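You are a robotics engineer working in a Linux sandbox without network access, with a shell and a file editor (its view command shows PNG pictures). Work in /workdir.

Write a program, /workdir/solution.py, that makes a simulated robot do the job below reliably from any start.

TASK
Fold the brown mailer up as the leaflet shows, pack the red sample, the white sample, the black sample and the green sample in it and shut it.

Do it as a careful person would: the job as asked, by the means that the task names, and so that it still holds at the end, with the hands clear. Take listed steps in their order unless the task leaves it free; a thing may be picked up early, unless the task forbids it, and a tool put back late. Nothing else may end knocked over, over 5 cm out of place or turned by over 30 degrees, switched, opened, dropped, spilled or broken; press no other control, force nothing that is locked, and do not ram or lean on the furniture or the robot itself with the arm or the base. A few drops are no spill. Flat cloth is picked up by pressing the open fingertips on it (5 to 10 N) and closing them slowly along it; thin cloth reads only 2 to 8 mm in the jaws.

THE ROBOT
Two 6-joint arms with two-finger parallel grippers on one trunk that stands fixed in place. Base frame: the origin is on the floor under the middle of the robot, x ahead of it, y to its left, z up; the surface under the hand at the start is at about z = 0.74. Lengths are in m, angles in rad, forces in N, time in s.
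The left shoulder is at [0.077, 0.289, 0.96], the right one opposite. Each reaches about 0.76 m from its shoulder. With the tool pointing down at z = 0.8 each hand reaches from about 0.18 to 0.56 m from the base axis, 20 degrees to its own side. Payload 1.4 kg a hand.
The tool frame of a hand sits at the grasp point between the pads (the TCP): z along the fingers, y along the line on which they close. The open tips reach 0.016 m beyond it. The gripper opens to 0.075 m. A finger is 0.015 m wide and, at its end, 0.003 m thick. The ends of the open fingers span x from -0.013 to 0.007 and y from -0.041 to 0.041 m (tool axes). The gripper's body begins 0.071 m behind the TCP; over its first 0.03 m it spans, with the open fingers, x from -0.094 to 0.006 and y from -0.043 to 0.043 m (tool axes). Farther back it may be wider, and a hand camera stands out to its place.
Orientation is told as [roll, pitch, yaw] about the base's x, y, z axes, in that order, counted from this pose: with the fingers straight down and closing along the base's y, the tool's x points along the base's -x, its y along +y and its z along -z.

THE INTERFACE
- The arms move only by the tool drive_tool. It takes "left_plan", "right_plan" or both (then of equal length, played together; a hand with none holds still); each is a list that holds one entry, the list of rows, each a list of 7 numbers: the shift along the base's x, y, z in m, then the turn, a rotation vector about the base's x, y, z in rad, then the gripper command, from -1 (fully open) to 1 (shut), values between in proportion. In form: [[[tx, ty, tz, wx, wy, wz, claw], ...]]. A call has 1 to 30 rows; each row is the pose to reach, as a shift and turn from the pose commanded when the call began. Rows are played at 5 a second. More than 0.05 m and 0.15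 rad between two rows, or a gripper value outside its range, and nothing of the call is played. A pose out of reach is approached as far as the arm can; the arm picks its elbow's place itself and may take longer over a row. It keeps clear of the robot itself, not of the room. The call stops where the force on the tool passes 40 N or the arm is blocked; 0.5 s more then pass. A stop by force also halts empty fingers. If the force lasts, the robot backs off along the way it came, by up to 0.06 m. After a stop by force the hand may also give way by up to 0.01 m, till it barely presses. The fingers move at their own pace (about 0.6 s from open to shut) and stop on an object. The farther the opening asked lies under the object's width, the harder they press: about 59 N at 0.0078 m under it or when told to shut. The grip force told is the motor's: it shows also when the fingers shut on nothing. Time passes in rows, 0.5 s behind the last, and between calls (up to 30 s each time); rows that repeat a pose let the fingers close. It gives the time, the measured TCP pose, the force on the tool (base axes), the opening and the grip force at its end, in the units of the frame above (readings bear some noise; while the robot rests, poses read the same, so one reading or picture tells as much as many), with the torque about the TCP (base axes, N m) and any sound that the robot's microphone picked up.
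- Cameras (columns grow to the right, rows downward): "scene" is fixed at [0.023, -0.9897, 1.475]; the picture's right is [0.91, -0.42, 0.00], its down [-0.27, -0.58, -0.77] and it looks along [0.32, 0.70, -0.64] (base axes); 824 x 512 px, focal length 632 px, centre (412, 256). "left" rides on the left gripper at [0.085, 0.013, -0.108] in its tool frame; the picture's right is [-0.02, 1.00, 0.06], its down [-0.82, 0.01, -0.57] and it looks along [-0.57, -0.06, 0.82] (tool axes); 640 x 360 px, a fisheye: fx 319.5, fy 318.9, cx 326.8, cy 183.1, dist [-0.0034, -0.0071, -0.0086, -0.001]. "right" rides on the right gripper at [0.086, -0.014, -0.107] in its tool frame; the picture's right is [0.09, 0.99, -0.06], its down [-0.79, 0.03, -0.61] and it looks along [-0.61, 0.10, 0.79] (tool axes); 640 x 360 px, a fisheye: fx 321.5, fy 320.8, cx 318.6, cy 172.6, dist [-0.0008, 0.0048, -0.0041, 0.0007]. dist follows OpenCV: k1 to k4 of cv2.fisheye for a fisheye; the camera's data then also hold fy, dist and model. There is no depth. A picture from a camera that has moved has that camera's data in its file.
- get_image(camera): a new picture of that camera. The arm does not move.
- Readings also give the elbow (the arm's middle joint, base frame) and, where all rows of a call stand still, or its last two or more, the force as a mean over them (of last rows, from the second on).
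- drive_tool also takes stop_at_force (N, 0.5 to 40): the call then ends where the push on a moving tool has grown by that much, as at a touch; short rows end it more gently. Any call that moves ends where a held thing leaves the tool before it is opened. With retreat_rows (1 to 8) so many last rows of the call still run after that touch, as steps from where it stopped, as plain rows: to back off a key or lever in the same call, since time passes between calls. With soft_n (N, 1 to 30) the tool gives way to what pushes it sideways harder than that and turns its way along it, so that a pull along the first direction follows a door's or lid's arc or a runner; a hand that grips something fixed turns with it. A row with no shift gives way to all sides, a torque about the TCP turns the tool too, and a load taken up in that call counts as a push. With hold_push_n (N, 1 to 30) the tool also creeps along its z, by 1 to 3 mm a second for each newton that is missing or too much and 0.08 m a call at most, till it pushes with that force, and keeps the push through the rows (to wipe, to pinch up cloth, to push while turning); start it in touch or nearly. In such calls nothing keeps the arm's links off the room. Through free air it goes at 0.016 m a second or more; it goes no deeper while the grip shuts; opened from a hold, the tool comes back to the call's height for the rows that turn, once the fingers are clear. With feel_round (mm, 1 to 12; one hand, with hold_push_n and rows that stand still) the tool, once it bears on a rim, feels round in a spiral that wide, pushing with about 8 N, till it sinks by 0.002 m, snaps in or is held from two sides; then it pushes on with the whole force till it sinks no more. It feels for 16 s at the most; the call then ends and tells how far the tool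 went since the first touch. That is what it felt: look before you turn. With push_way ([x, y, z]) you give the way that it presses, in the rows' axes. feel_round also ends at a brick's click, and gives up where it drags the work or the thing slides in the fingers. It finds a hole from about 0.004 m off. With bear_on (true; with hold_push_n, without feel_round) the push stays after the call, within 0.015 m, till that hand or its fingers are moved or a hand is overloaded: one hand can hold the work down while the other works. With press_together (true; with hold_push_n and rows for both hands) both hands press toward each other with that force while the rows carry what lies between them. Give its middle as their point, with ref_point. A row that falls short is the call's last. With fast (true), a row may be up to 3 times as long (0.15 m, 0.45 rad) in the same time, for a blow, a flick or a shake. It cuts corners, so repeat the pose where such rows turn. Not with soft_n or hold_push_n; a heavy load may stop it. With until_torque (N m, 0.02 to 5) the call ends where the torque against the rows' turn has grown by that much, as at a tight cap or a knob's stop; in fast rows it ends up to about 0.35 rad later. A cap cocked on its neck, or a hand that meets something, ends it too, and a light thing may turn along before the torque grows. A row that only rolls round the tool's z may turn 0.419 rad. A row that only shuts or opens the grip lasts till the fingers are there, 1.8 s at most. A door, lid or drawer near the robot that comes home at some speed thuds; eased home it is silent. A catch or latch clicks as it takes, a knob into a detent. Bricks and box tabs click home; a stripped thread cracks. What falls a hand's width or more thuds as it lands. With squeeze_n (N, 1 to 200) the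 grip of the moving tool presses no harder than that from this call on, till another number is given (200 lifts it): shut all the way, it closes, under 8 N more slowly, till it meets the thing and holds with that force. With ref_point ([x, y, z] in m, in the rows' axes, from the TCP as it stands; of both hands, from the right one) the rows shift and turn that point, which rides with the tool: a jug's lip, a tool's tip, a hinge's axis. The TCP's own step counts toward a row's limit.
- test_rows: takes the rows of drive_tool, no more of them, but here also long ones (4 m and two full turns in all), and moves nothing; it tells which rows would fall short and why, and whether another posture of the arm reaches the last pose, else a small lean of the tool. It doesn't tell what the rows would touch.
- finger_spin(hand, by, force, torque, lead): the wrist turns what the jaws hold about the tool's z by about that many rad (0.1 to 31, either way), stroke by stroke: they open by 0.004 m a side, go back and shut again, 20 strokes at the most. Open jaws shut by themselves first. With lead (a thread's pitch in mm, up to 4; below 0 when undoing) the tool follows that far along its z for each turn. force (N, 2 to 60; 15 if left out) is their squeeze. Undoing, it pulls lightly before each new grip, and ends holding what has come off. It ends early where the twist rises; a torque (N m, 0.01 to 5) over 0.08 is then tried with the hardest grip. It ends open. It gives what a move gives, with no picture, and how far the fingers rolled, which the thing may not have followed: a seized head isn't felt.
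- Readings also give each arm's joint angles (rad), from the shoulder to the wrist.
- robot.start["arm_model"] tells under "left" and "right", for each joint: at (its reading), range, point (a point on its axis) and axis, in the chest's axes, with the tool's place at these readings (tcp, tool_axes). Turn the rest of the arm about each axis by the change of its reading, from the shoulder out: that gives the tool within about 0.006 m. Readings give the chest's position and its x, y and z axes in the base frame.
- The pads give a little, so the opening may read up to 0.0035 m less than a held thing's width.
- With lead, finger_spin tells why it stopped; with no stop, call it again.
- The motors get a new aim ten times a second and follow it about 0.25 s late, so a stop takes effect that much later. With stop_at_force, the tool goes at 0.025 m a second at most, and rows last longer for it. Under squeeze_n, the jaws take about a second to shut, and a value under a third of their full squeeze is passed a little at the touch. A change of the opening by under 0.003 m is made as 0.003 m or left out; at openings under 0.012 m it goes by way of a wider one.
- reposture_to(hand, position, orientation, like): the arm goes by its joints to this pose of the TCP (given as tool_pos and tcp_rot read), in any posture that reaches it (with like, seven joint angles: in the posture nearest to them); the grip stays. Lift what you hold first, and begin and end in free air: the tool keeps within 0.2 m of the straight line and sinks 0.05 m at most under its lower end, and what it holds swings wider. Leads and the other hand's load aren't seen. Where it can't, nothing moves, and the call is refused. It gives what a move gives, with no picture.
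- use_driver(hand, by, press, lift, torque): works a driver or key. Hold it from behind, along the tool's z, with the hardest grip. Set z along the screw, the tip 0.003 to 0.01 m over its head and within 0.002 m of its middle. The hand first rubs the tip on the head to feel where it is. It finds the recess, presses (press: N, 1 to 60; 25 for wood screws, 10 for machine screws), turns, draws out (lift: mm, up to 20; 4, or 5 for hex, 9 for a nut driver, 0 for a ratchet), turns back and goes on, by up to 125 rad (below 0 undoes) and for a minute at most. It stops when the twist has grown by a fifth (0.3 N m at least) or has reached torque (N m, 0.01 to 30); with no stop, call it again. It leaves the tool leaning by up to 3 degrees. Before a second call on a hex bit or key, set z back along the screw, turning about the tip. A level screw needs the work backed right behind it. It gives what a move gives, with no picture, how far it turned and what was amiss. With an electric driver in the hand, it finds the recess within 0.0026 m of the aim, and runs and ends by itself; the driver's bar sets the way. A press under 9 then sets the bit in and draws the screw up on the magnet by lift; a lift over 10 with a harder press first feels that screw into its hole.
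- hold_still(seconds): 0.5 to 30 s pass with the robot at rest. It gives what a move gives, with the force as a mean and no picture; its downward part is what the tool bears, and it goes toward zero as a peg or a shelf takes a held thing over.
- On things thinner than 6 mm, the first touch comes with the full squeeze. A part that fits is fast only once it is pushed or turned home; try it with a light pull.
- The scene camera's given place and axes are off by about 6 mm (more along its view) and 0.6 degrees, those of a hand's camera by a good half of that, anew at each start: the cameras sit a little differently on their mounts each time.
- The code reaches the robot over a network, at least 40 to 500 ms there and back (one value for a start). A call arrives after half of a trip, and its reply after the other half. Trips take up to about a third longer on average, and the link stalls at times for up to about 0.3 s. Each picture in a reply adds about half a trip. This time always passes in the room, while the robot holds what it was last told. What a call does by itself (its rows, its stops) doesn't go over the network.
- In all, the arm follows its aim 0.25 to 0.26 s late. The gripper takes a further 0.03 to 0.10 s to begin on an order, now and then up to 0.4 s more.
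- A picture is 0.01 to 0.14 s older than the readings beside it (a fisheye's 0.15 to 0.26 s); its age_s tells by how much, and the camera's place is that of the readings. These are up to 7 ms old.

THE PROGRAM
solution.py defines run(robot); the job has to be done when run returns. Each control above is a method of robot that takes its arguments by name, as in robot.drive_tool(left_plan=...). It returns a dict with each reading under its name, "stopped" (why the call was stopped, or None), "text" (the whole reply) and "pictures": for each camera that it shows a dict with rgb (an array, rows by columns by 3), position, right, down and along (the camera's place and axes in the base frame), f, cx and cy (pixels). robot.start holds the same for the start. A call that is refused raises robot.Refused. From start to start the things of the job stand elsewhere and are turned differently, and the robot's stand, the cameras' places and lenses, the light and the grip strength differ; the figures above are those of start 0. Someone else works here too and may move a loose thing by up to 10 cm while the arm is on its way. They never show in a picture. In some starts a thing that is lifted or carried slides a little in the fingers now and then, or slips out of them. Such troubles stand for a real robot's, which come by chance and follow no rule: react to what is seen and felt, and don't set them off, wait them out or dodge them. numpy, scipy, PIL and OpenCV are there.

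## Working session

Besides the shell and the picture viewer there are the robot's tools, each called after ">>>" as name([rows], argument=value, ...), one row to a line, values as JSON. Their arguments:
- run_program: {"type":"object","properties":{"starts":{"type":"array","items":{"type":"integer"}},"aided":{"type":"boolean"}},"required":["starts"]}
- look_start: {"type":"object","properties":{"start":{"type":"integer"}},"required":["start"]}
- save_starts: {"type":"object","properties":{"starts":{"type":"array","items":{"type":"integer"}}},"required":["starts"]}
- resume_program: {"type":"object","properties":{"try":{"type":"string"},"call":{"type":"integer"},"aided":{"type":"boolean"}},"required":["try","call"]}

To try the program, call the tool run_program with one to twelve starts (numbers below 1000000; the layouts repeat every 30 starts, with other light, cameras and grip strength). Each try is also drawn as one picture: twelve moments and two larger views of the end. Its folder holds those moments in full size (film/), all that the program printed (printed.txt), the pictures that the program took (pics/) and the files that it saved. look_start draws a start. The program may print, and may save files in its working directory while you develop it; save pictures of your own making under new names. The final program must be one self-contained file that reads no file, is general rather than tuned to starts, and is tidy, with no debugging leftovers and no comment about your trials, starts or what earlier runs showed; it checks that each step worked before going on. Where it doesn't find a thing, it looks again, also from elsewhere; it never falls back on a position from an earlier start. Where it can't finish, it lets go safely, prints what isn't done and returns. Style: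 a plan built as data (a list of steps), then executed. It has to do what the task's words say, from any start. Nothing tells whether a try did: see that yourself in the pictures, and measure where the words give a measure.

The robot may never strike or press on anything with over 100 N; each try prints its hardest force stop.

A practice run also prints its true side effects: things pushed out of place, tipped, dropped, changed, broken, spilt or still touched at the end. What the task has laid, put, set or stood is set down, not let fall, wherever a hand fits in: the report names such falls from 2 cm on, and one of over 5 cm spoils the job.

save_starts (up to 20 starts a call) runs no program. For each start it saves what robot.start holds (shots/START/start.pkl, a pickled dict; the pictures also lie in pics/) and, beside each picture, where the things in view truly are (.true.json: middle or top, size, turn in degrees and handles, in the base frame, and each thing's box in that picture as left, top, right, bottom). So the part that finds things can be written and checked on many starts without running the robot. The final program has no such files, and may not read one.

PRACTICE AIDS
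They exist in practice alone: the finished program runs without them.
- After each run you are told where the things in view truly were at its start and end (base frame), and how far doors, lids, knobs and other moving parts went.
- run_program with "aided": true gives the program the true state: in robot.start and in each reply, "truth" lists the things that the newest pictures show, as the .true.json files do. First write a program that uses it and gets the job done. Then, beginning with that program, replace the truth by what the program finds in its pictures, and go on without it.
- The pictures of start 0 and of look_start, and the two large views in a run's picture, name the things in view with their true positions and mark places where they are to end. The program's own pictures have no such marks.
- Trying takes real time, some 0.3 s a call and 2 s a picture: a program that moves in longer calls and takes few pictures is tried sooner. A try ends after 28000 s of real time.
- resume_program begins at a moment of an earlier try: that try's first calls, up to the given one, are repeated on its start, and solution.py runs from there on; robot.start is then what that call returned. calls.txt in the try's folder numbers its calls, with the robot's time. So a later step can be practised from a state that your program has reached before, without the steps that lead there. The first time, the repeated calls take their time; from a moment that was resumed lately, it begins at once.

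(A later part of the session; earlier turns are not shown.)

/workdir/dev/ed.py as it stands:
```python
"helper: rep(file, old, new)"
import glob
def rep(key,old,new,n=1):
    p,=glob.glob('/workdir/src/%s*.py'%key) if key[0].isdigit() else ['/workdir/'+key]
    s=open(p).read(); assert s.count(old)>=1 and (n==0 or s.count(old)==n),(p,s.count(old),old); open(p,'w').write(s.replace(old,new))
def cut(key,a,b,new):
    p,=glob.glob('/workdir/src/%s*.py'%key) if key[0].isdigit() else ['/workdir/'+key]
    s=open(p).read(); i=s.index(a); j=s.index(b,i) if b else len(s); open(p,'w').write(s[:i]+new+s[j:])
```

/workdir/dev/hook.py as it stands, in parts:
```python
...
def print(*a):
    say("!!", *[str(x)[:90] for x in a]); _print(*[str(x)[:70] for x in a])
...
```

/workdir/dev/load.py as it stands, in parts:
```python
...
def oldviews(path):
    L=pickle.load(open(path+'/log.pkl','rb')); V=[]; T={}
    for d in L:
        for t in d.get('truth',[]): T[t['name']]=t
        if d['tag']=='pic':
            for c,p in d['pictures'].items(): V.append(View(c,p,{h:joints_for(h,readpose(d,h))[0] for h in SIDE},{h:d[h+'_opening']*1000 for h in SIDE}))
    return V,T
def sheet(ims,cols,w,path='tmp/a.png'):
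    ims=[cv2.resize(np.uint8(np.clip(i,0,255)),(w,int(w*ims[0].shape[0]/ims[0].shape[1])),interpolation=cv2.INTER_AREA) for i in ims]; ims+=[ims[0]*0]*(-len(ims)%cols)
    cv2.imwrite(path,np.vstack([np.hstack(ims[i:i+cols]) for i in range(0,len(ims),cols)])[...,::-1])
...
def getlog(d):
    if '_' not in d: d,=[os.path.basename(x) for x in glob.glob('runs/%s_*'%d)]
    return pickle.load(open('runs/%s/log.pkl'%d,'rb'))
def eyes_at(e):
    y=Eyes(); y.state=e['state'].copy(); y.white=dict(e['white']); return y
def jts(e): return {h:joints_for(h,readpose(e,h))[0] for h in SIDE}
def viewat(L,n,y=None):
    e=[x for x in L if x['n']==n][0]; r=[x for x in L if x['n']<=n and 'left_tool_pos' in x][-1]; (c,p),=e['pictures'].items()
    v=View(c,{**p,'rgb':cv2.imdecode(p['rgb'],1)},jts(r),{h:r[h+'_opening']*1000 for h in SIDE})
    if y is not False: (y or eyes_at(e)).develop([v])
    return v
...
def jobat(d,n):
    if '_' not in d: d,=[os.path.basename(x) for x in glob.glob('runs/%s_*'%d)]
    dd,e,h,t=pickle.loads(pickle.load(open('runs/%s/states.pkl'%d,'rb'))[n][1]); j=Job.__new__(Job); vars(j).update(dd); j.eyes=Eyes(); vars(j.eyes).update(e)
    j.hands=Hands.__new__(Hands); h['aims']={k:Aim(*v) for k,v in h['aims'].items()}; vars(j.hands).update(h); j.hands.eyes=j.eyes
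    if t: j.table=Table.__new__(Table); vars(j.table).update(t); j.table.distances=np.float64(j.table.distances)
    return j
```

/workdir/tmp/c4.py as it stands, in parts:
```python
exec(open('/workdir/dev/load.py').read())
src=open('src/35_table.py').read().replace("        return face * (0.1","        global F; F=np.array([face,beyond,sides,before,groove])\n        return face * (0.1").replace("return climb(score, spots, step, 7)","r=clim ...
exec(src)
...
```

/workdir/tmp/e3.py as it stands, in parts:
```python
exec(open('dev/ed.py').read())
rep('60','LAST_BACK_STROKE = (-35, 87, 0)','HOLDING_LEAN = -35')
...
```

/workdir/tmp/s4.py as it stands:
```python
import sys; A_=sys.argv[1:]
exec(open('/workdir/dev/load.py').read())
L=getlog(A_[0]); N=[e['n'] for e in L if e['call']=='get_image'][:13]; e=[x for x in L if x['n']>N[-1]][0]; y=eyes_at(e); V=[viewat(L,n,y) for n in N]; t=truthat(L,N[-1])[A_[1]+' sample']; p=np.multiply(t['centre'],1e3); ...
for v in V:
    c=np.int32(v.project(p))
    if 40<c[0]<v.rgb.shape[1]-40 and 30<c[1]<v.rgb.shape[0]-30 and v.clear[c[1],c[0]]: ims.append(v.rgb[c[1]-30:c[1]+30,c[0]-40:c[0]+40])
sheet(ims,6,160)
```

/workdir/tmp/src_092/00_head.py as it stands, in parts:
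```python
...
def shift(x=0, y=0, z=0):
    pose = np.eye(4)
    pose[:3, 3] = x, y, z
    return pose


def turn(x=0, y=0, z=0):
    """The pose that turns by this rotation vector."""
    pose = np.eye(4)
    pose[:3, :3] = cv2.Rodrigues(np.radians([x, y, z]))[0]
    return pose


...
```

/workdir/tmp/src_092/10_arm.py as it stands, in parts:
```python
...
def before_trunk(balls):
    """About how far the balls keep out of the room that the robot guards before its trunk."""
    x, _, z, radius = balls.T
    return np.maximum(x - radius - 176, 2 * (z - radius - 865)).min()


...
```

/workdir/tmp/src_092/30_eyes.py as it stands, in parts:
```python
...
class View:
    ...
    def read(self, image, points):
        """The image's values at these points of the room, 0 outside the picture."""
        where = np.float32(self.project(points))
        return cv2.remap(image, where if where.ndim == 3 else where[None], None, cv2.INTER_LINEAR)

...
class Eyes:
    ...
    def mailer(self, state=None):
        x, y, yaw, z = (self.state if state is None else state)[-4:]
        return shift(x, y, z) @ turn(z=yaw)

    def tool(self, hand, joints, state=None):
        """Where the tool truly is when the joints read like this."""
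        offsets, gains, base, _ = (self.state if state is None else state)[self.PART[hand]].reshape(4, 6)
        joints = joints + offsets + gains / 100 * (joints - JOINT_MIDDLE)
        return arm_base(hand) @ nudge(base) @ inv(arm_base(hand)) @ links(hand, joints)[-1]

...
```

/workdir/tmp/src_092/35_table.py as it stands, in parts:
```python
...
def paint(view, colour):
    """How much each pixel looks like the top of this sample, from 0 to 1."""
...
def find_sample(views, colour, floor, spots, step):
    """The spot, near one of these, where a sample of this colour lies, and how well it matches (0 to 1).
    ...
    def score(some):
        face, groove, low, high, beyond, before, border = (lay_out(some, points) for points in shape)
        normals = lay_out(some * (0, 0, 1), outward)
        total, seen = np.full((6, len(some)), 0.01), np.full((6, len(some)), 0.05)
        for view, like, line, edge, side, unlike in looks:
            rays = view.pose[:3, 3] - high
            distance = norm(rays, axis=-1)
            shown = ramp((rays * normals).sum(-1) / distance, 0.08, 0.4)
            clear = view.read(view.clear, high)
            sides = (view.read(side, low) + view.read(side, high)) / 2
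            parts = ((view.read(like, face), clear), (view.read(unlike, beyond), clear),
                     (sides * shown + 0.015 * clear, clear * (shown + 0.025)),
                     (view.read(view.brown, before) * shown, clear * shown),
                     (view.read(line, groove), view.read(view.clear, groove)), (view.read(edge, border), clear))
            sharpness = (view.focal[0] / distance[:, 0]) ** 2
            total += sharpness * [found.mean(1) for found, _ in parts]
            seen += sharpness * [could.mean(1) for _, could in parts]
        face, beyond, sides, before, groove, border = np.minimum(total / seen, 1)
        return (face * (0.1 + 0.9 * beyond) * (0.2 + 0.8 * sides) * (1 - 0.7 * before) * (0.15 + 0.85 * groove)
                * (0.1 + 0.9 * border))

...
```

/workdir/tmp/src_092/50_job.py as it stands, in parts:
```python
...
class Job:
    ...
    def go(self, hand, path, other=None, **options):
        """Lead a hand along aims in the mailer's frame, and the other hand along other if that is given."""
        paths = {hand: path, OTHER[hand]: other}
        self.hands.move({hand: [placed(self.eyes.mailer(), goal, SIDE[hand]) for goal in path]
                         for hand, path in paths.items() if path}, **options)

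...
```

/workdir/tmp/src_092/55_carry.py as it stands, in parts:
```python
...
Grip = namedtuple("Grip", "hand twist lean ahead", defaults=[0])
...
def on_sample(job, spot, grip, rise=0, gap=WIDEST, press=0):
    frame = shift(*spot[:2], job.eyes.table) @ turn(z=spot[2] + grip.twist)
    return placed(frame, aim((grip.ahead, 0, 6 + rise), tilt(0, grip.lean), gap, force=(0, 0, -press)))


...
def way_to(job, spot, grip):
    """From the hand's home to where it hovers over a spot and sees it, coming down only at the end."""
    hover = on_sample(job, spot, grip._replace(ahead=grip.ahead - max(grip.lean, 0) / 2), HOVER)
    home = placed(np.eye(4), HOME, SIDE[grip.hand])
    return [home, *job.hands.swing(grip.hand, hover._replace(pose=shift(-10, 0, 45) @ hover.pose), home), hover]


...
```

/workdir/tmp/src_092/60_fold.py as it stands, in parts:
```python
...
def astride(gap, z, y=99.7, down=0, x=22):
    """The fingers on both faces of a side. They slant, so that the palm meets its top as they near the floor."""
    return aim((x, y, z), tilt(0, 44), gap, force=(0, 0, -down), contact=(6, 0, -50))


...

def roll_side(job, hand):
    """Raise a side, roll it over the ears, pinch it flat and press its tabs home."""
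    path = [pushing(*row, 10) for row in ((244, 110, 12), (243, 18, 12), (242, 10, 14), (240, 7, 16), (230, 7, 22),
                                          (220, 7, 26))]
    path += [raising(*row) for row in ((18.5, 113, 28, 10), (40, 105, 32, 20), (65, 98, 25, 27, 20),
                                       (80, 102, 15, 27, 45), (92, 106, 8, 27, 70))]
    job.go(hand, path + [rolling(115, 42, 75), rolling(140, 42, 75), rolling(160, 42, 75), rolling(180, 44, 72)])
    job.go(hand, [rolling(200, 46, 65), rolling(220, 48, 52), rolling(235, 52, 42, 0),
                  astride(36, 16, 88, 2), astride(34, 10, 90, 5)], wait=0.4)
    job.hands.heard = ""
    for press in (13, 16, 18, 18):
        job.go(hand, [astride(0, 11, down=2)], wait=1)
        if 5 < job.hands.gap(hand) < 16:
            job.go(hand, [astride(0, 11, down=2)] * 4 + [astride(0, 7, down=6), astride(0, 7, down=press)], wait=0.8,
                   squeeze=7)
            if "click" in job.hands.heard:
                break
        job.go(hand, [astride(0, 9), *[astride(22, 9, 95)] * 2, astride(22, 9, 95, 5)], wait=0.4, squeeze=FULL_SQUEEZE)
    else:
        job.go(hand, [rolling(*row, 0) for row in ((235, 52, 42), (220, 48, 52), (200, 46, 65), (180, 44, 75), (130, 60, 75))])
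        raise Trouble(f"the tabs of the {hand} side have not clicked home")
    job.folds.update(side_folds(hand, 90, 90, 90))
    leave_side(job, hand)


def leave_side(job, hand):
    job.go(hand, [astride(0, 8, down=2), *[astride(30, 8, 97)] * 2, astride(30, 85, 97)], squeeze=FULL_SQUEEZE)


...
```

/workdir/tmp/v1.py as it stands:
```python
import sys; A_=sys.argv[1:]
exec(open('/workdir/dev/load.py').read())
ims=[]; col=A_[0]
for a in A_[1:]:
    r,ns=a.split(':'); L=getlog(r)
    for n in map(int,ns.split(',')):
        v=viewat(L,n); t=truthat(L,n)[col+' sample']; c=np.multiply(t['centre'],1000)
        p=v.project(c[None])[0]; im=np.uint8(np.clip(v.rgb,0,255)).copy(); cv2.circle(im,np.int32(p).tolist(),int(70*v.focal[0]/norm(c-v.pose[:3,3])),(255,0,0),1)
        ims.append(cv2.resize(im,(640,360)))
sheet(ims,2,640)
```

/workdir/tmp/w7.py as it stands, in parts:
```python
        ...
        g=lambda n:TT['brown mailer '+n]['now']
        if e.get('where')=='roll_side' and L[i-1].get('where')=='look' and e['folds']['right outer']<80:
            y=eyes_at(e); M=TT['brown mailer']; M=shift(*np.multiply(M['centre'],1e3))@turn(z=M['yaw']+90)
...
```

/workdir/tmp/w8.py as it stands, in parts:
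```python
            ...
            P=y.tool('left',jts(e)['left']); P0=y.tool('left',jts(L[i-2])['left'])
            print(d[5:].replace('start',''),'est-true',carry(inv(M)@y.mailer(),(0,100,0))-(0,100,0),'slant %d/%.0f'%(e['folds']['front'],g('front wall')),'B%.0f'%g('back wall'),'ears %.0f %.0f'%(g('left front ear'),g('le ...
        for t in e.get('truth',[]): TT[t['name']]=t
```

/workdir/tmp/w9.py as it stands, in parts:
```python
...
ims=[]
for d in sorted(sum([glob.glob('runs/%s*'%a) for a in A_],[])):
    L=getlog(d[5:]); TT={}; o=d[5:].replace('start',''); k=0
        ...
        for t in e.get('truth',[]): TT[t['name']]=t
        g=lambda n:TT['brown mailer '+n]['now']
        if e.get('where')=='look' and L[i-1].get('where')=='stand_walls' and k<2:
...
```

```bash
cd /workdir; cat > tmp/v2.py <<'E'
exec(open('/workdir/dev/load.py').read())
j=jobat('092_start115',222)
for lean,ahead in ((38,-8),(22,0)):
  for x in (340,360,370,380,390):
    g=Grip('left',-90,lean,ahead); s=np.array([x,200,90.]); print(lean,x,'grip %.0f hover %.0f'%(j.eyes.before_trunk('left',on_sample(j,s,g).pose,75), j.eyes.before_trunk('left',way_to(j,s,g)[-1].pose,75)))
L=getlog('092_start116'); t=np.array([678,304,-44.])
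src=open('src/35_table.py').read().replace("        return (face * (0.1","        global TERMS; TERMS=np.minimum(total / seen, 1)\n        return (face * (0.1"); exec(src)
for N in ([175],[208,209,210],[208,209,210,212,213,214],[208,209,210,212,213,214,216,217,218],[212,216],[216,217]):
    V=[viewat(L,n) for n in N]; y=eyes_at(L[N[0]]); tt=t if N[0]>200 else np.array([652,302,-44.])
    s,m=find_sample(V,'white',y.table,tt[None],(3,3,5)); find_sample(V,'white',y.table,s[None],(0,0,0)); print(N,s,'%.2f'%m,TERMS[:,0]*100,[ (v.read(v.tint,np.array([[*s[:2]+(7,7),y.table+18]]))[0,0]*100, v.read(v.clear,np.array([[*s[:2],y.table+18]]))[0,0]) for v in V if v.read(v.clear,np.array([[*s[:2],y.table+18]]))[0,0]>0])
print(y.white)
V=[viewat(L,n) for n in (175,212,216,210,214,218)]
sheet([v.rgb*(0.5+0.5*v.clear[...,None]) for v in V[3:]]+[np.dstack([paint(v,'white'),v.brown,v.clear*.3])*255 for v in V[:3]],3,500)
E
python tmp/v2.py
```

```text
38 340 grip -25 hover -44
38 360 grip -4 hover -23
38 370 grip 6 hover -13
38 380 grip 16 hover -3
38 390 grip 26 hover 7
22 340 grip 3 hover -4
22 360 grip 23 hover 12
22 370 grip 33 hover 22
22 380 grip 43 hover 32
22 390 grip 53 hover 42
[175] [648.7 300.  -43.6] 0.54 [93.5 85.3 84.   2.8 81.2 90.9] [(array([1.9, 1.1, 0.9], dtype=float32), np.float32(1.0))]
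[208, 209, 210] [674.2 305.8 -42.8] 0.08 [50.  65.1 49.7 19.2 56.8 64.9] [(array([-96. ,  -1.1,  -0.5], dtype=float32), np.float32(1.0)), (array([-71.9,  31.2,   1.4], dtype=float32), np.float32(1.0)), (array([-7.1,  0.8,  0.8], dtype=float32), np.float32(1.0))]
[208, 209, 210, 212, 213, 214] [678.8 303.5 -42.9] 0.23 [72.4 79.  51.3 10.4 78.4 82.8] [(array([-121.8,   -5.1,   -1.4], dtype=float32), np.float32(1.0)), (array([-71.9,  29.9,   0.2], dtype=float32), np.float32(1.0)), (array([-6.8,  0.6,  0.3], dtype=float32), np.float32(1.0)), (array([-2.8,  1.1,  0.9], dtype=float32), np.float32(1.0)), (array([-7.1,  1.3, -0.2], dtype=float32), np.float32(1.0))]
[208, 209, 210, 212, 213, 214, 216, 217, 218] [678.9 303.4 -42.9] 0.22 [73.1 75.5 54.9 13.4 79.  79.6] [(array([-121.8,   -5.1,   -1.4], dtype=float32), np.float32(1.0)), (array([-71.9,  29.9,   0.2], dtype=float32), np.float32(1.0)), (array([-6.8,  0.6,  0.3], dtype=float32), np.float32(1.0)), (array([-2.8,  1.1,  0.9], dtype=float32), np.float32(1.0)), (array([-7.1,  1.3, -0.2], dtype=float32), np.float32(1.0)), (array([-4.8,  1.4,  1.1], dtype=float32), np.float32(1.0)), (array([-69. ,  33.4,   1. ], dtype=float32), np.float32(1.0)), (array([-11.9,   1.4,   0.1], dtype=float32), np.float32(1.0))]
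[212, 216] [680.1 303.4 -41.3] 0.46 [ 94.7  89.4  48.9   2.5 100.   90.6] [(array([-3. ,  1.1,  1. ], dtype=float32), np.float32(1.0)), (array([-4.6,  1.3,  1.1], dtype=float32), np.float32(1.0))]
[216, 217] [679.1 303.5 -44.8] 0.10 [61.7 56.9 56.  23.  65.6 61.4] [(array([-4.8,  1.4,  1.1], dtype=float32), np.float32(1.0)), (array([-69.1,  33.5,   1. ], dtype=float32), np.float32(1.0))]
{'left': array([162.3, 161.7, 145.3], dtype=float32), 'right': array([177.4, 164.8, 160.8], dtype=float32), 'scene': array([199. , 187.2, 179. ], dtype=float32)}
```

View /workdir/tmp/a.png

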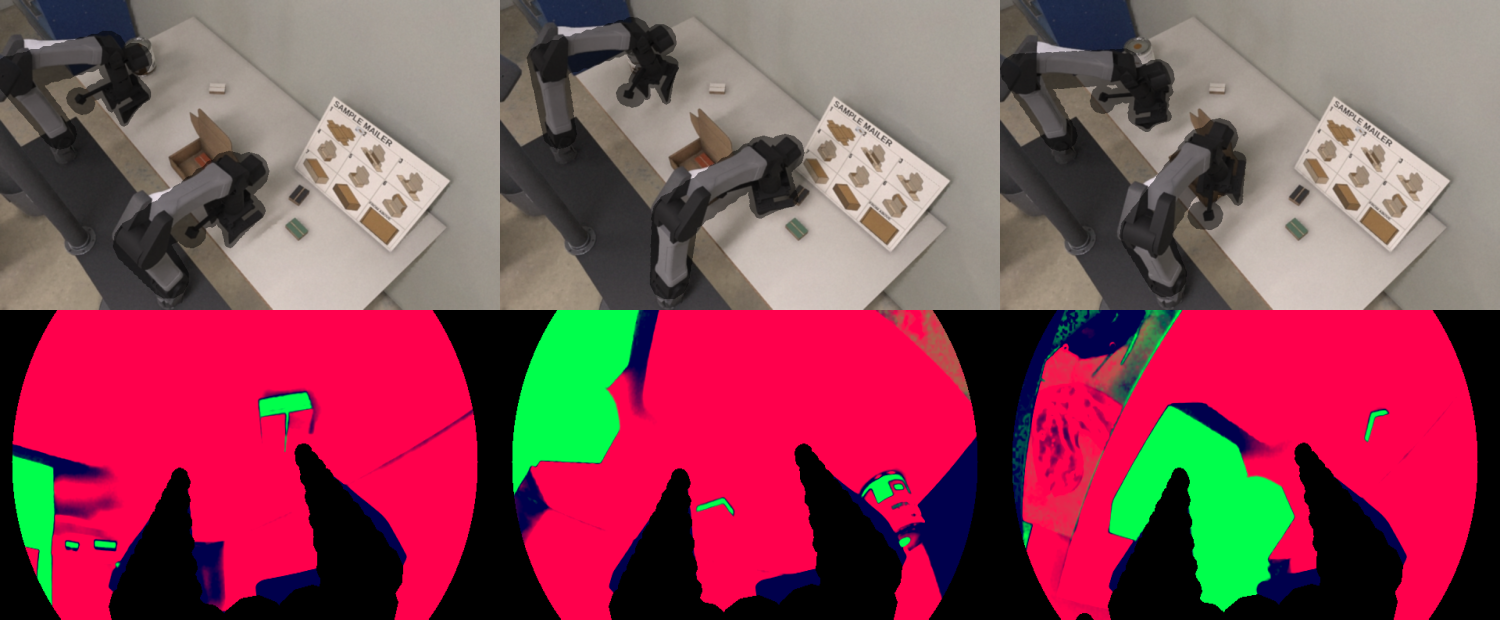

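```bash
cd /workdir; cat src/10_arm.py | sed -n '1,90p'; sed -n '112,160p' src/35_table.py
```

```text
# ---------------------------------------------------------------- the arms

SIDE = {"left": 1, "right": -1}
OTHER = {"left": "right", "right": "left"}
DOWN = np.diag([-1.0, 1, -1, 1])
UPPER_ARM, FOREARM, ELBOW_BEND, WRIST = 264, 252.2, 13.76, 74
WRIST_TO_TOOL = shift(44, 0, 166.7)
JOINT_RANGE = np.array([(-143, 143), (-88, 118), (2, 175), (-88, 88), (-88, 88), (-118, 118)]).T
JOINT_MIDDLE = np.array([0, 40, 86, 40, 0, 0])
JOINT_STIFFNESS = np.radians([80e3, 80e3, 80e3, 10e3, 10e3, 10e3])
JOINT_LAG = np.array([0.27, 0.27, 0.27, 0.3, 0.25, 0.3])
WIDEST = 75
TIP = (2, 0, 16)


def arm_base(hand):
    return shift(60, 300 * SIDE[hand], 960)


def links(hand, joints):
    """The poses of the six joints and of the tool."""
    poses = [arm_base(hand) @ turn(z=joints[0])]
    for link in (shift(x=20) @ turn(y=joints[1]),
                 shift(z=UPPER_ARM) @ turn(y=joints[2] - ELBOW_BEND),
                 shift(z=FOREARM) @ turn(y=joints[3] + ELBOW_BEND),
                 shift(z=WRIST) @ turn(x=joints[4]),
                 turn(z=joints[5]),
                 WRIST_TO_TOOL):
        poses.append(poses[-1] @ link)
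    return poses


def joints_for(hand, pose):
    """The joint angles for a pose of the tool, and about how many degrees they have to spare."""
    wrist = inv(arm_base(hand)) @ pose @ inv(WRIST_TO_TOOL)
    swing = atan(wrist[1, 3], wrist[0, 3])
    wrist = turn(z=-swing) @ wrist
    pitch = atan(wrist[0, 2], wrist[2, 2]) % 360
    out, up = wrist[0, 3] - 20 - WRIST * sin(pitch), wrist[2, 3] - WRIST * cos(pitch)
    bend = (out ** 2 + up ** 2 - UPPER_ARM ** 2 - FOREARM ** 2) / (2 * UPPER_ARM * FOREARM)
    bend = np.degrees(np.arccos(np.clip(bend, -1, 1)))
    shoulder = atan(out, up) - atan(FOREARM * sin(bend), UPPER_ARM + FOREARM * cos(bend))
    elbow = bend + ELBOW_BEND
    joints = np.array([swing, shoulder, elbow, pitch - shoulder - elbow,
                       atan(-wrist[1, 2], norm(wrist[1, :2])), atan(wrist[1, 0], wrist[1, 1])])
    stretch = (UPPER_ARM + FOREARM - np.hypot(out, up)) / 2
    return joints, min(*(joints - JOINT_RANGE[0]), *(JOINT_RANGE[1] - joints), stretch)


def joint_torques(hand, joints, wrench):
    *poses, tool = links(hand, joints)
    return np.array([pose[:3, axis] @ (np.cross(tool[:3, 3] - pose[:3, 3], wrench[:3]) + wrench[3:])
                     for pose, axis in zip(poses, (2, 1, 1, 1, 0, 2))])


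@lru_cache(None)
def hand_balls(gap):
    """Balls (x, y, z, radius) that cover a hand, in its tool frame; the last two are the camera."""
    balls = []
    for z in range(12, -70, -9):
        half = 1.5 + 0.1 * (16 - z)
        back = np.interp(z, (-50, -47, -39, -22, 0, 16), (-93, -75, -55, -33, -13, -2))
        for x in np.linspace(3, back + 4, int(-back / 10) + 2):
            balls += [(x, side * (gap / 2 + half), z, np.hypot(half, 5)) for side in (1, -1)]
    balls += [(x, y, -78, 13) for x in np.linspace(-86, -2, 6) for y in np.linspace(-40, 40, 5)]
    balls += [(-44, 0, z, 31) for z in (-110, -130, -150, -175)]
    return np.array(balls + [(10, 0, -123, 16), (40, 0, -123, 16), (87, -9, -117, 27), (87, 9, -117, 27)])


def before_trunk(balls):
    """About how far the balls keep out of the room that the robot guards before its trunk."""
    x, _, z, radius = balls.T
    return np.maximum(x - radius - 176, 2 * (z - radius - 865)).min()


def arm_balls(hand, pose, gap):
    """Balls that cover a hand and its arm."""
    _, shoulder, elbow, wrist, knuckle = links(hand, joints_for(hand, pose)[0])[:5]
    balls = hand_balls(round(gap)).copy()
    balls[:, :3] = carry(pose, balls[:, :3])
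    bones = ((shoulder, elbow, 9), (elbow, wrist, 9), (wrist, knuckle, 3), (knuckle, knuckle @ shift(x=-65), 3))
    arm = [(*point, 40) for a, b, count in bones for point in np.linspace(a[:3, 3], b[:3, 3], count)]
    return np.r_[arm, balls]


                cv2.fillConvexPoly(shown, cv2.convexHull(np.int32(corners)), 0)
            rays = view.pose[:3, 3] - cells
            weight = view.read(cv2.erode(shown, np.ones((5, 5))), cells) * view.focal[0] * rays[..., 2] / (rays ** 2).sum(-1)
            bare, seen = bare + weight * view.read(np.float32(plain), cells), seen + weight
        loose = np.vstack([carry(mailer, card_points({}, 8)), *sample_points(samples)])
        away = cKDTree(loose[:, :2]).query(cells[..., :2], distance_upper_bound=50)[0]
        bare, covered = bare / seen, away < 26

        def edges(slope):
            """On lines of this slope: how sharply the bare top ends, and where, toward the robot and toward the wall."""
            use = ~covered & (abs(y) < 500)
            line = np.int32(np.clip((x - slope * y - self.X[0])[use] / self.CELL, 0, len(self.X) - 1))
            level = (np.bincount(line, bare[use], len(self.X)) + 1) / (np.bincount(line, None, len(self.X)) + 1)
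            wide = ndimage.uniform_filter1d(level, 9)
            near = (np.roll(wide, -7) ** 4 - level) * (self.X < 380)
            far = (np.roll(wide, 7) - level) * (self.X > self.X[near.argmax()] + 530)
            return near.max() + far.max(), slope, self.X[near.argmax()], self.X[far.argmax()]

        _, self.slope, self.near, far = max(map(edges, np.arange(-0.2, 0.2, 0.005)))
        depth = x - self.slope * y
        fringe = (depth < self.near + 25) | ((x < 250) & (abs(y) < 420))  # the edge, and the robot's own shadow
        blobs = ndimage.label((ndimage.uniform_filter(bare, 2) < 0.5) & ~covered & ~fringe)[0]
        free = ((blobs == 0) | (np.bincount(blobs.ravel())[blobs] < 30)) & (depth < far)
        patches = ndimage.label(ndimage.distance_transform_edt(free & (depth > self.near)) > 5)[0]
        top = patches == np.bincount(patches[(away < 8) & (patches > 0)]).argmax()
        free &= (ndimage.distance_transform_edt(~top) <= 6) | fringe
        self.distances = ndimage.distance_transform_edt(free) * self.CELL

    def room(self, points):
        where = (np.moveaxis(points[..., :2] - (self.X[0], self.Y[0]), -1, 0)) / self.CELL
        return ndimage.map_coordinates(self.distances, where, order=1, mode="nearest")

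    def inset(self, points):
        return points[..., 0] - self.slope * points[..., 1] - self.near


def sample_points(spots, height=0):
    return lay_out(spots, grid(np.linspace(-0.5, 0.5, 7), np.linspace(-0.5, 0.5, 5), [0]) * SAMPLE + (0, 0, height))
```

```bash
cd /workdir; sed -i 's/; done=0$/; done=0; V=[]; last=-9/; s/            if k==0: V=\[\]; done+=1/            if k==0: V=[]; done+=1\n            elif i-last>6: continue\n            last=i/' tmp/s4.py; time python tmp/s4.py 085 090 092
```

```text
red 3 match [33.  35.5 45.4] | 
  packed 16 [ 3.2 11.4 11.7] 1
white 17 match [23.7 29.7 45.6] | 092_116:187 k0 NO m0.24 1/0; 092_116:208 k0 NO m0.24 1/0
  packed 6 [20.5 23.  24.8] 1
black 19 match [25.6 28.7 36.3] | 
  packed 4 [12.6 14.4 15.1] 1
green 23 match [ 3.1 20.2 35.8] | 085_64:251 k0 NO m0.10 28/86; 085_64:376 k0  UP m0.03 35/2
real	1m26.032s
user	2m5.973s
sys	0m7.181s
```

```bash
cd /workdir; cat > tmp/c1.py <<'E'
import sys; A_=sys.argv[1:]
exec(open('/workdir/dev/load.py').read())
for d in sorted(sum([glob.glob('runs/%s*'%a) for a in A_],[])):
    L=getlog(d[5:]); TT={}; o=''; k=0
    for i,e in enumerate(L):
        for t in e.get('truth',[]): TT[t['name']]=t
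        if e.get('where')=='roll_side':
            h='right' if e['folds']['right outer']<80 else 'left'; k+=1
            y=eyes_at(e); M=TT['brown mailer']; M=shift(*np.multiply(M['centre'],1e3))@turn(z=M['yaw']+90); P=inv(y.mailer())@y.tool(h,jts(e)[h])
            if k==1: o=d[5:].replace('start','')+h[0]+' dz%.0f'%(y.mailer()[2,3]-M[2,3])
            else: o+=' [y%.0f z%.0f g%.0f F%.0f%s]'%(abs(P[1,3]),P[2,3],e[h+'_opening']*1e3,e[h+'_ft_force'][2],' C' if 'click' in e['text'] else '')
        elif o: print(o); o=''; k=0
E
python tmp/c1.py 092 090_start10[01278] 090_start110
```

```text
090_100r dz-2 [y92 z21 g33 F14] [y101 z23 g9 F4] [y103 z22 g9 F20 C]
090_100l dz-2 [y91 z22 g33 F12] [y101 z24 g8 F7] [y102 z22 g9 F19 C]
090_101r dz0 [y93 z20 g34 F9] [y102 z23 g9 F9] [y102 z19 g9 F19] [y96 z22 g22 F7 C] [y102 z23 g8 F2] [y102 z19 g9 F16]
090_101l dz0 [y91 z21 g34 F14] [y101 z23 g8 F2] [y102 z22 g9 F19 C]
090_102r dz2 [y90 z22 g32 F10] [y100 z24 g9 F6] [y101 z22 g9 F19] [y97 z24 g22 F7 C] [y100 z24 g9 F3] [y100 z22 g9 F18]
090_102l dz2 [y91 z20 g34 F12] [y101 z23 g9 F6] [y102 z19 g9 F18 C]
090_107r dz2 [y90 z20 g34 F8] [y100 z23 g8 F3] [y101 z20 g9 F18 C]
090_107l dz2 [y93 z20 g32 F10] [y102 z23 g8 F7] [y103 z19 g9 F20 C]
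090_108r dz2 [y89 z21 g34 F11] [y100 z23 g9 F4] [y101 z21 g9 F19 C]
090_108l dz2 [y90 z21 g34 F9] [y100 z24 g8 F7] [y102 z21 g9 F18 C]
090_110r dz2 [y92 z20 g33 F8] [y103 z22 g9 F3] [y102 z19 g9 F22] [y95 z22 g22 F4] [y102 z24 g8 F2] [y101 z20 g9 F15] [y97 z22 g22 F4 C] [y102 z23 g8 F3] [y102 z18 g9 F21]
090_110l dz2 [y91 z21 g34 F14] [y100 z23 g8 F5] [y102 z21 g9 F20 C]
092_112r dz2 [y92 z19 g34 F11] [y103 z22 g8 F4] [y103 z18 g9 F16 C]
092_112l dz2 [y91 z20 g32 F14] [y101 z23 g8 F6] [y101 z19 g9 F19 C]
092_113r dz1 [y92 z21 g34 F10] [y101 z23 g9 F3] [y100 z21 g9 F20] [y96 z23 g22 F8] [y101 z25 g9 F2] [y101 z21 g9 F20] [y95 z24 g22 F8] [y99 z26 g8 F3] [y101 z21 g9 F20] [y95 z24 g23 F6 C] [y99 z24 g9 F2] [y100 z20 g9 F18]
092_113l dz1 [y91 z20 g33 F8] [y101 z23 g9 F5] [y102 z20 g9 F22 C]
092_114r dz1 [y90 z21 g33 F11] [y101 z24 g8 F2] [y101 z21 g9 F19 C]
092_114l dz1 [y93 z21 g33 F13] [y102 z24 g8 F5] [y102 z20 g9 F23 C]
092_115r dz3 [y90 z20 g34 F4] [y99 z23 g8 F3] [y100 z21 g9 F15] [y95 z23 g23 F6 C] [y99 z23 g8 F1] [y100 z20 g9 F15]
092_115l dz3 [y90 z20 g33 F12] [y100 z23 g8 F4] [y100 z18 g9 F22 C]
092_116r dz1 [y90 z21 g34 F11] [y101 z23 g8 F2] [y102 z20 g9 F19 C]
092_116l dz1 [y91 z21 g34 F12] [y101 z23 g8 F7] [y104 z21 g9 F20 C]
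092_117r dz1 [y91 z21 g35 F11] [y101 z23 g8 F4] [y103 z22 g9 F19 C]
092_117l dz1 [y92 z21 g33 F12] [y101 z23 g8 F2] [y103 z20 g9 F20 C]
092_118r dz2 [y90 z21 g34 F12] [y101 z24 g8 F5] [y102 z21 g9 F14] [y96 z23 g22 F7 C] [y101 z23 g8 F3] [y101 z21 g9 F18]
092_118l dz2 [y90 z21 g34 F13] [y101 z23 g8 F6] [y101 z22 g8 F22] [y98 z24 g22 F10] [y101 z25 g8 F6] [y102 z22 g9 F20 C]
092_119r dz1 [y91 z21 g34 F8] [y101 z23 g8 F1] [y101 z21 g9 F18 C]
092_119l dz1 [y91 z21 g32 F9] [y101 z23 g8 F4] [y102 z21 g9 F18 C]
092_120r dz1 [y92 z20 g34 F7] [y102 z22 g8 F4] [y103 z20 g9 F20 C]
092_120l dz1 [y91 z21 g33 F10] [y101 z23 g8 F3] [y101 z21 g9 F18] [y97 z22 g22 F7 C] [y101 z23 g8 F5] [y100 z20 g9 F19]
092_121r dz1 [y91 z20 g32 F10] [y101 z23 g8 F4] [y102 z21 g9 F15] [y96 z22 g22 F6 C] [y101 z23 g8 F3] [y101 z21 g9 F16]
092_121l dz1 [y91 z20 g35 F2] [y102 z23 g8 F2] [y102 z19 g9 F18 C]
092_122r dz2 [y92 z21 g34 F8] [y102 z23 g8 F5] [y102 z22 g8 F18] [y96 z22 g22 F10] [y100 z24 g8 F4] [y101 z22 g9 F20] [y95 z23 g22 F6 C] [y99 z24 g8 F1] [y101 z21 g9 F20]
092_122l dz2 [y92 z21 g34 F12] [y101 z23 g8 F9] [y101 z21 g8 F28] [y95 z23 g22 F10 C] [y102 z23 g8 F4] [y103 z21 g9 F21]
092_123r dz1 [y91 z20 g34 F8] [y101 z23 g8 F2] [y102 z20 g9 F18 C]
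092_123l dz1 [y91 z21 g34 F13] [y101 z23 g8 F8] [y102 z20 g9 F19 C]
```

```bash
cd /workdir; python - <<'E'
exec(open('dev/ed.py').read())
rep('60','''                   squeeze=7)
            if "click" in job.hands.heard:
''','''                   squeeze=7)
            job.go(hand, [astride(13, 7, down=press)], wait=0.8)  # the tabs spring inward to their slots
            if "click" in job.hands.heard:
''')
rep('60','for press in (13, 16, 18, 18):','for press in (14, 16, 18, 18, 18):')
rep('60','job.go(hand, [astride(0, 9), *[astride(22, 9, 95)] * 2,','job.go(hand, [astride(13, 9), *[astride(22, 9, 95)] * 2,')
rep('60','job.go(hand, [astride(0, 8, down=2), *[astride(30','job.go(hand, [astride(13, 8, down=2), *[astride(30')
E
grep "^#" runs/092_start113/out.txt | sed -n 10p | cut -c1-60; n=$(grep "^#" runs/092_start113/out.txt | sed -n 10p | cut -d' ' -f1 | tr -d '#'); dev/build from=092_start113:$n last=11; sed -n '/    def move/,/    def swing/p' src/40_hands.py
```

```text
#120 276s 9 curl the right side | [390  -3  -1 734] err[-1. 
resume runs/092_start113 120 step 10
    def move(self, paths, speed=150, wait=0, squeeze=None):
        """Lead each hand along its list of aims, in step with the other, then wait for so many seconds.

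        A squeeze holds until another is given.
        """
        self.squeeze, self.margin = squeeze or self.squeeze, 0.5
        rows = [{hand: self.aims[hand] for hand in paths}]
        for index in range(max(map(len, paths.values()))):
            legs = {hand: (rows[-1][hand], path[min(index, len(path) - 1)]) for hand, path in paths.items()}
            count = int(np.ceil(max(max(strides(a.pose, b.pose, speed / 5, 7.5), abs(b.gap - a.gap) / 25,
                                        norm(b.wrench[:3] - a.wrench[:3]) / 6, 1) for a, b in legs.values()) - 1e-6))
            rows += [{hand: blend(*leg, (row + 1) / count) for hand, leg in legs.items()} for row in range(count)]
        rows = rows[1:] + rows[-1:] * round(5 * wait)
        while rows:
            rows = self.play(rows)

    def command(self, hand, goal):
        """The pose to ask for: beyond the aim by what the friction and the wanted force take up."""
        joints = self.eyes.joints(hand, goal.pose)[0]
        before, way = self.drift[hand]
        way = np.clip(way + 2 * (joints - before), -1, 1)
        self.drift[hand] = joints, way
        joints = joints + way * JOINT_LAG + joint_torques(hand, joints, goal.wrench) / JOINT_STIFFNESS
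        pose = links(hand, np.clip(joints, JOINT_RANGE[0] + self.margin, JOINT_RANGE[1] - self.margin))[-1]
        return shift(x=max(0, -before_trunk(arm_balls(hand, pose, goal.gap)))) @ pose

    def play(self, rows):
        """Send the rows, and return those that are left if the robot breaks off."""
        orders, last = [], self.sent
        for index, row in enumerate(rows):
            poses = {hand: self.command(hand, goal) for hand, goal in row.items()}
            count = 1 + int(max(strides(last[hand], poses[hand], 49, 8.4) for hand in row))
            orders += [(index, {hand: between(last[hand], poses[hand], (part + 1) / count) for hand in row})
                       for part in range(count)]
            last = poses
        for first in range(0, len(orders), 30):
            batch = orders[first:first + 30]
            plans = {f"{hand}_plan": [[self.order(hand, poses[hand], rows[index][hand].gap) for index, poses in batch]]
                     for hand in rows[0]}
            try:
                self.reading = self.robot.drive_tool(**plans, squeeze_n=self.squeeze)
            except self.robot.Refused as refusal:
                raise Trouble(refusal) from refusal
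            text, stopped = self.reading["text"], self.reading["stopped"]
            self.heard += "".join(re.findall(r"heard:.*", text))
            if stopped or "out of reach" in text:
                number = re.search(r"row (\d+)", stopped or text)
                index = batch[min(int(number[1]), len(batch)) - 1 if number else 0][0]
                return self.take_up(rows[index:], stopped)
            self.sent.update(batch[-1][1])
            self.aims.update(rows[batch[-1][0]])
        return []

    def take_up(self, rows, stopped):
        """The rows to go on with after a joint has met its end, a finger has lost touch or a press has jolted."""
        holding = {hand: goal for hand, goal in self.aims.items() if hand not in rows[0]}
        for hand, goal in {**(holding if stopped else {}), **rows[0]}.items():
            self.start_afresh(hand, goal.gap)
        rows = [{**holding, **row} for row in rows]
        if not stopped:
            self.margin += 2
            need(self.margin < 7 and "at its end" in self.reading["text"], "a pose was out of reach")
        elif "left the tool" not in stopped:
            hand = "left" if "left hand" in stopped else "right"
            need("force" in stopped and norm(rows[0][hand].wrench[:3]) > 3, stopped)
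            rows = [{**row, hand: row[hand]._replace(wrench=0.75 * row[hand].wrench)} for row in rows]
        return [{**self.aims, **holding}] * 2 + rows

    def order(self, hand, pose, gap):
        step = change(self.sent[hand], pose)
        return np.r_[step[:3] / 1000, np.radians(step[3:]), np.clip(1 - 2 * gap / WIDEST, -1, 1)].tolist()
```

```bash
cd /workdir; ls runs | tail -n 3; sed -n '/^def roll_side/,/^def lock_first/p' src/60_fold.py; grep -c "astride(13, 7" solution.py; grep -o "^_BLOB,_FIRST,_LAST,_N0=.\{5\}" solution.py; grep "^_BLOB" solution.py | tail -c 20
```

```text
092_start121
092_start122
092_start123
def roll_side(job, hand):
    """Raise a side, roll it over the ears, pinch it flat and press its tabs home."""
    path = [pushing(*row, 10) for row in ((244, 110, 12), (243, 18, 12), (242, 10, 14), (240, 7, 16), (230, 7, 22),
                                          (220, 7, 26))]
    path += [raising(*row) for row in ((18.5, 113, 28, 10), (40, 105, 32, 20), (65, 98, 25, 27, 20),
                                       (80, 102, 15, 27, 45), (92, 106, 8, 27, 70))]
    job.go(hand, path + [rolling(115, 42, 75), rolling(140, 42, 75), rolling(160, 42, 75), rolling(180, 44, 72)])
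    job.go(hand, [rolling(200, 46, 65), rolling(220, 48, 52), rolling(235, 52, 42, 0),
                  astride(36, 16, 88, 2), astride(34, 10, 90, 5)], wait=0.4)
    job.hands.heard = ""
    for press in (14, 16, 18, 18, 18):
        job.go(hand, [astride(0, 11, down=2)], wait=1)
        if 5 < job.hands.gap(hand) < 16:
            job.go(hand, [astride(0, 11, down=2)] * 4 + [astride(0, 7, down=6), astride(0, 7, down=press)], wait=0.8,
                   squeeze=7)
            job.go(hand, [astride(13, 7, down=press)], wait=0.8)  # the tabs spring inward to their slots
            if "click" in job.hands.heard:
                break
        job.go(hand, [astride(13, 9), *[astride(22, 9, 95)] * 2, astride(22, 9, 95, 5)], wait=0.4, squeeze=FULL_SQUEEZE)
    else:
        job.go(hand, [rolling(*row, 0) for row in ((235, 52, 42), (220, 48, 52), (200, 46, 65), (180, 44, 75), (130, 60, 75))])
        raise Trouble(f"the tabs of the {hand} side have not clicked home")
    job.folds.update(side_folds(hand, 90, 90, 90))
    leave_side(job, hand)


def leave_side(job, hand):
    job.go(hand, [astride(13, 8, down=2), *[astride(30, 8, 97)] * 2, astride(30, 85, 97)], squeeze=FULL_SQUEEZE)


def lock_first_side(job):
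1
_BLOB,_FIRST,_LAST,_N0='eJyc
H5kdFj4=',10,12,120
```

>>> resume_program(try="092_start113", call=120, aided=true)

```text
start 113: the program ran to its end; ended at 438 s after 57 calls; force stops 0; side effects: none; picture: runs/093_start113/film.png
truly, at the start (base frame, m): brown mailer middle [0.413, -0.149, 0.733], turned -95.0 degrees; red sample middle [0.235, -0.424, 0.74], turned -61.0 degrees; brown mailer inside top [0.417, -0.15, 0.734], turned -95.0 degrees; white sample middle [0.422, 0.15, 0.74], turned -126.0 degrees; black sample middle [0.365, -0.461, 0.74], turned 137.0 degrees; green sample middle [0.397, 0.32, 0.74], turned -171.0 degrees; brown mailer left front ear middle [0.33, -0.014, 0.733], turned to -0.0 degrees (shut 90.0, open 0.0); brown mailer front wall middle [0.318, -0.142, 0.733], turned to 0.0 degrees (shut 90.0, open 0.0); brown mailer left outer wall middle [0.424, -0.015, 0.733], turned to 0.0 degrees (shut 90.0, open 0.0); brown mailer left wall top middle [0.427, 0.02, 0.733], turned to 0.0 degrees (shut 90.0, open 0.0); brown mailer left inner wall middle [0.429, 0.054, 0.733], turned to 0.0 degrees (shut 90.0, open 0.0); brown mailer right front ear middle [0.309, -0.27, 0.733], turned to -0.0 degrees (shut 90.0, open 0.0); brown mailer right outer wall middle [0.403, -0.284, 0.733], turned to 0.0 degrees (shut 90.0, open 0.0); brown mailer right wall top middle [0.4, -0.319, 0.733], turned to 0.0 degrees (shut 90.0, open 0.0); brown mailer left back ear middle [0.517, -0.029, 0.733], turned to 0.0 degrees (shut 90.0, open 0.0); brown mailer right inner wall middle [0.397, -0.353, 0.733], turned to 0.0 degrees (shut 90.0, open 0.0)
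truly, at the end (base frame, m): brown mailer middle [0.394, -0.003, 0.733], turned -90.0 degrees; red sample middle [0.235, -0.424, 0.74], turned -61.0 degrees; brown mailer inside top [0.398, -0.003, 0.734], turned -90.0 degrees; white sample middle [0.504, 0.302, 0.74], turned -126.0 degrees; black sample middle [0.365, -0.461, 0.74], turned 137.0 degrees; green sample middle [0.431, 0.388, 0.74], turned 149.0 degrees; brown mailer right wall top middle [0.394, -0.103, 0.796], turned to 88.7 degrees (shut 90.0, open 0.0); brown mailer left wall top middle [0.394, 0.097, 0.796], turned to 90.0 degrees (shut 90.0, open 0.0); brown mailer right lid wing middle [0.46, -0.118, 0.859], turned to 0.0 degrees (shut 90.0, open 0.0); brown mailer left lid wing middle [0.46, 0.113, 0.859], turned to 0.0 degrees (shut 90.0, open 0.0); brown mailer right outer wall middle [0.394, -0.106, 0.764], turned to 89.6 degrees (shut 90.0, open 0.0); brown mailer right inner wall middle [0.394, -0.099, 0.765], turned to 90.6 degrees (shut 90.0, open 0.0); brown mailer left outer wall middle [0.394, 0.101, 0.764], turned to 89.6 degrees (shut 90.0, open 0.0); brown mailer left inner wall middle [0.394, 0.094, 0.765], turned to 89.3 degrees (shut 90.0, open 0.0); brown mailer tuck flap middle [0.461, -0.003, 0.948], turned to 0.0 degrees (shut 90.0, open 0.0); brown mailer lid middle [0.46, -0.003, 0.858], turned to 0.1 degrees (shut 90.0, open 0.0)
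truly, parts that move: brown mailer left front ear turns from 90 (shut) to 0 (open) degrees: -0 at the start, -0 to 93.5 on the way, 89.6 at the end; brown mailer front wall turns from 90 (shut) to 0 (open) degrees: 0 at the start, 0 to 92 on the way, 89.9 at the end; brown mailer left outer wall turns from 90 (shut) to 0 (open) degrees: 0 at the start, 0 to 90.4 on the way, 89.6 at the end; brown mailer left wall top turns from 90 (shut) to 0 (open) degrees: 0 at the start, -0.1 to 98 on the way, 90 at the end; brown mailer left inner wall turns from 90 (shut) to 0 (open) degrees: 0 at the start, 0 to 109.3 on the way, 89.3 at the end; brown mailer right front ear turns from 90 (shut) to 0 (open) degrees: -0 at the start, -0 to 91 on the way, 89.6 at the end; brown mailer right outer wall turns from 90 (shut) to 0 (open) degrees: 0 at the start, 0 to 90.3 on the way, 89.6 at the end; brown mailer right wall top turns from 90 (shut) to 0 (open) degrees: 0 at the start, 0 to 98 on the way, 88.7 at the end
The mailer is folded, packed and shut.
```

```bash
cd /workdir; python tmp/c1.py 093; cat src/70_lid.py
```

```text
093_113r dz1 [y92 z20 g34 F8] [y100 z23 g8 F6] [y101 z20 g9 F19] [y100 z19 g13 F16 C]
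093_113l dz1 [y91 z20 g33 F12] [y101 z23 g9 F6] [y101 z21 g9 F23] [y100 z19 g12 F20 C]
# ---------------------------------------------------------------- shutting the lid

LID_HINGE, LID = shift(64, 0, 63.2), 124.3
TUCK_AT, FORK = 40, 62
ABOVE_LID = aim((-20, 110, 190), tilt(20, 8, -70), WIDEST)


def at_lid(before, y, up, inward, gap, forward=0, front_finger=False, force=(0, 0, 0), torque=0):
    """The hand coming from the side at the upright lid, its jaws closing across the lid."""
    return aim(carry(LID_HINGE, (-before, y, up)), tilt(inward, forward, 90), gap,
               (2, front_finger * (gap / 2 + 1.5), 15), force, (0, torque, 0))


def on_lid(gap=0, y=77, down=0, torque=0):
    return at_lid(0, y, 70, 65, gap, force=(0, 0, -down), torque=torque)


def on_flap(angle, gap=0, reach=28, y=52, down=0, torque=0):
    return at_lid(reach * sin(angle), y, LID + reach * cos(angle), 55, gap, angle, force=(0, 0, -down),
                  torque=down * reach * sin(angle) - torque)


def over_wing(before, gap=WIDEST):
    return at_lid(before, 120, 135, 50, gap)


def behind_wing(angle, radius, gap, off=3, push=0):
    return at_lid(radius * sin(angle) - off * cos(angle), 92 + radius * cos(angle) + off * sin(angle), 68,
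                  np.interp(angle, (30, 110), (48, 60)), gap, 0, True, (-push * cos(angle), -push * sin(angle), 0))


def fold_wing(job, hand):
    """Push a wing round and pinch it against the lid for a moment, so that it springs back to square."""
    at = behind_wing
    job.go(hand, [over_wing(0), over_wing(-57), at(0, 44, 75, 18)])
    job.go(hand, [at(0, 44, 75)] + [at(angle, 44, 75, push=2.5) for angle in (10, 30, 50)], speed=60)
    job.go(hand, [at(70, 44, 70, push=3), at(90, 44, 60, push=3), at(105, 42, 50, push=3), at(120, 42, 40, push=1.5),
                  at(135, 42, 33), at(150, 40, 23)], speed=60)
    job.go(hand, [at(180, 35, 0, 1.5)], wait=0.6)
    pinched = job.hands.gap(hand)
    job.go(hand, [at(150, 40, 26), at(120, 42, 46), at(95, 42, 60), at(60, 60, 75)])
    need(3.5 < pinched < 14, f"the {hand} wing was not folded over")
    job.folds[f"{hand} wing"] = 92


def crease_lid(job):
    berth_box(job, 3)
    job.visit(over_wing(70))
    job.go("left", [over_wing(0, 60), on_lid(60, 95), on_lid(60)], wait=0.2)
    job.go("left", [on_lid()], wait=0.6)
    job.holds_card("left", "lid")
    job.go("left", [on_lid(down=6)])
    fold_wing(job, "right")
    job.go("right", [on_flap(0, 60, 35, 120), on_flap(0, 60), on_flap(0, 60), on_flap(0)], wait=0.6)
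    job.holds_card("right", "flap")
    job.go("right", [on_flap(angle, torque=200) for angle in (15, 35, 55, 75, 84)], [on_lid(down=6, torque=200)], wait=3)
    job.go("right", [on_flap(65, torque=100), on_flap(44)], [on_lid(down=6)])
    job.folds["flap"] = 44
    job.go("right", [on_flap(44, down=6)], [on_lid(), on_lid(40), on_lid(40), on_lid(50, 100)])
    fold_wing(job, "left")
    job.go("right", [on_flap(44), on_flap(44, 50), on_flap(44, 50), on_flap(44, 50, 35, 120), over_wing(90)], [over_wing(90)])


def lid_creased(job):
    views = job.inspect()
    job.gauge(views, "lid", -20, 40, 2)
    job.gauge(views, "flap", 0, 90)
    return all([job.gauge(views, f"{hand} wing", 0, 120, 6) > 60 for hand in SIDE])


def on_rim(rise, out=0, down=0):
    return aim((-28, 100 + out, 64.5 + rise), tilt(55, 0, 90), 50, (-2, 0, 16), (0, 0, -down))


def tucking(lid, flap, forward, bend=0, close=0, off=2):
    """The front fingertip on the flap, with the force that gives the torques bend at the flap and close at the lid."""
    frame = LID_HINGE @ turn(y=-lid) @ shift(z=LID) @ turn(y=-flap)
    across = bend / TUCK_AT
    along = (close - across * (TUCK_AT + LID * cos(flap))) / (LID * sin(flap))
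    return aim(carry(frame, (off, 0, TUCK_AT)), tilt(26, forward, -90), FORK, (4, -FORK / 2 - 1, 16),
               frame[:3, :3] @ (-across, 0, along))


def pressing(lid, forward, push, gap=WIDEST, off=2):
    """The rear fingertip on the middle of the lid."""
    frame = LID_HINGE @ turn(y=-lid)
    return aim(carry(frame, (off, 0, LID / 2)), tilt(26, forward, -90), gap, (4, gap / 2 + 1, 16),
               frame[:3, :3] @ (-push, 0, 0))


def forking(lid, bend, push=3.7):
    """The front fingertip on the bent flap and the rear one on the lid, each pushing square on its panel."""
    front = tucking(lid, 112, lid - 51, bend, -bend / 6)
    return front._replace(wrench=front.wrench + pressing(lid, lid - 51, push, FORK).wrench)


def tuck_flap(job):
    """Lead the lid down by its flap and bend that on the way, so that it comes down behind the front wall."""
    job.go("left", [on_rim(70, 22), on_rim(25, 18), on_rim(12), on_rim(6), on_rim(2), on_rim(0), on_rim(0, down=15)])
    need(job.hands.shortfall("left")[2] < 15, "the fingers have slipped off the rim")
    job.visit(aim((-20, 110, 265), tilt(20, 15, -45), WIDEST), hands=["right"])
    lid, flap = job.folds["lid"], job.folds["flap"]
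    job.go("right", [tucking(lid, flap, 8, off=30), tucking(lid, flap, 8, off=12)])
    job.go("right", [tucking(lid + (48 - lid) * down, flap + (110 - flap) * bent, *rest) for down, bent, *rest in (
        (0, 0, 8), (0.29, 0.06, 6, 60, 190), (0.46, 0.33, 3, 120, 200), (0.62, 0.55, 0, 170, 200),
        (0.81, 0.77, 0, 185, 200), (1, 1, 2, 200, 200))], speed=50)
    for bend in (225, 265, 305, 350):
        job.go("right", [forking(54, bend)], speed=50)
        if job.hands.shortfall("right") @ job.eyes.mailer()[:3, :3] @ (cos(14), 0, -sin(14)) < 2:
            break
    else:
        raise Trouble("the flap does not bend")
    job.go("right", [forking(62, bend), forking(73, bend, 4.5)], speed=50)
    job.go("right", [pressing(76, 14, 4.5), pressing(80, 6, 5), pressing(85, 0, 5)], speed=50)
    job.go("right", [pressing(90, -4, 6)], [on_rim(0), on_rim(15, 20), on_rim(60, 25)], speed=80)


def shut_lid(job):
    if job.folds["flap"] < 88:
        tuck_flap(job)
    else:
        job.visit(ABOVE_LID, hands=["right"])
        job.go("right", [pressing(job.folds["lid"], 0, 0, off=off) for off in (50, 20, 2)] + [pressing(90, -4, 6)], speed=50)
    job.go("right", [pressing(90, -4, 14)], speed=50, wait=8)
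    job.go("right", [pressing(90, -4, 0), pressing(90, 0, 0, off=80), ABOVE_LID])


def lid_is_shut(job):
    tucked = [{"lid": lid, "flap": np.interp(lid, (64, 78, 91), (102, 99, 89))} for lid in range(64, 93, 2)]
    untucked = [{"lid": lid, "flap": flap} for lid, flap in grid(range(0, 67, 6), range(30, 81, 10))]
    job.inspect(tucked + untucked)
    return job.folds["lid"] > 85
```

```bash
cd /workdir; dev/build; rm -rf tmp/src_094; cp -r src tmp/src_094; ls runs | tail -n 2
```

```text
092_start123
093_start113
```

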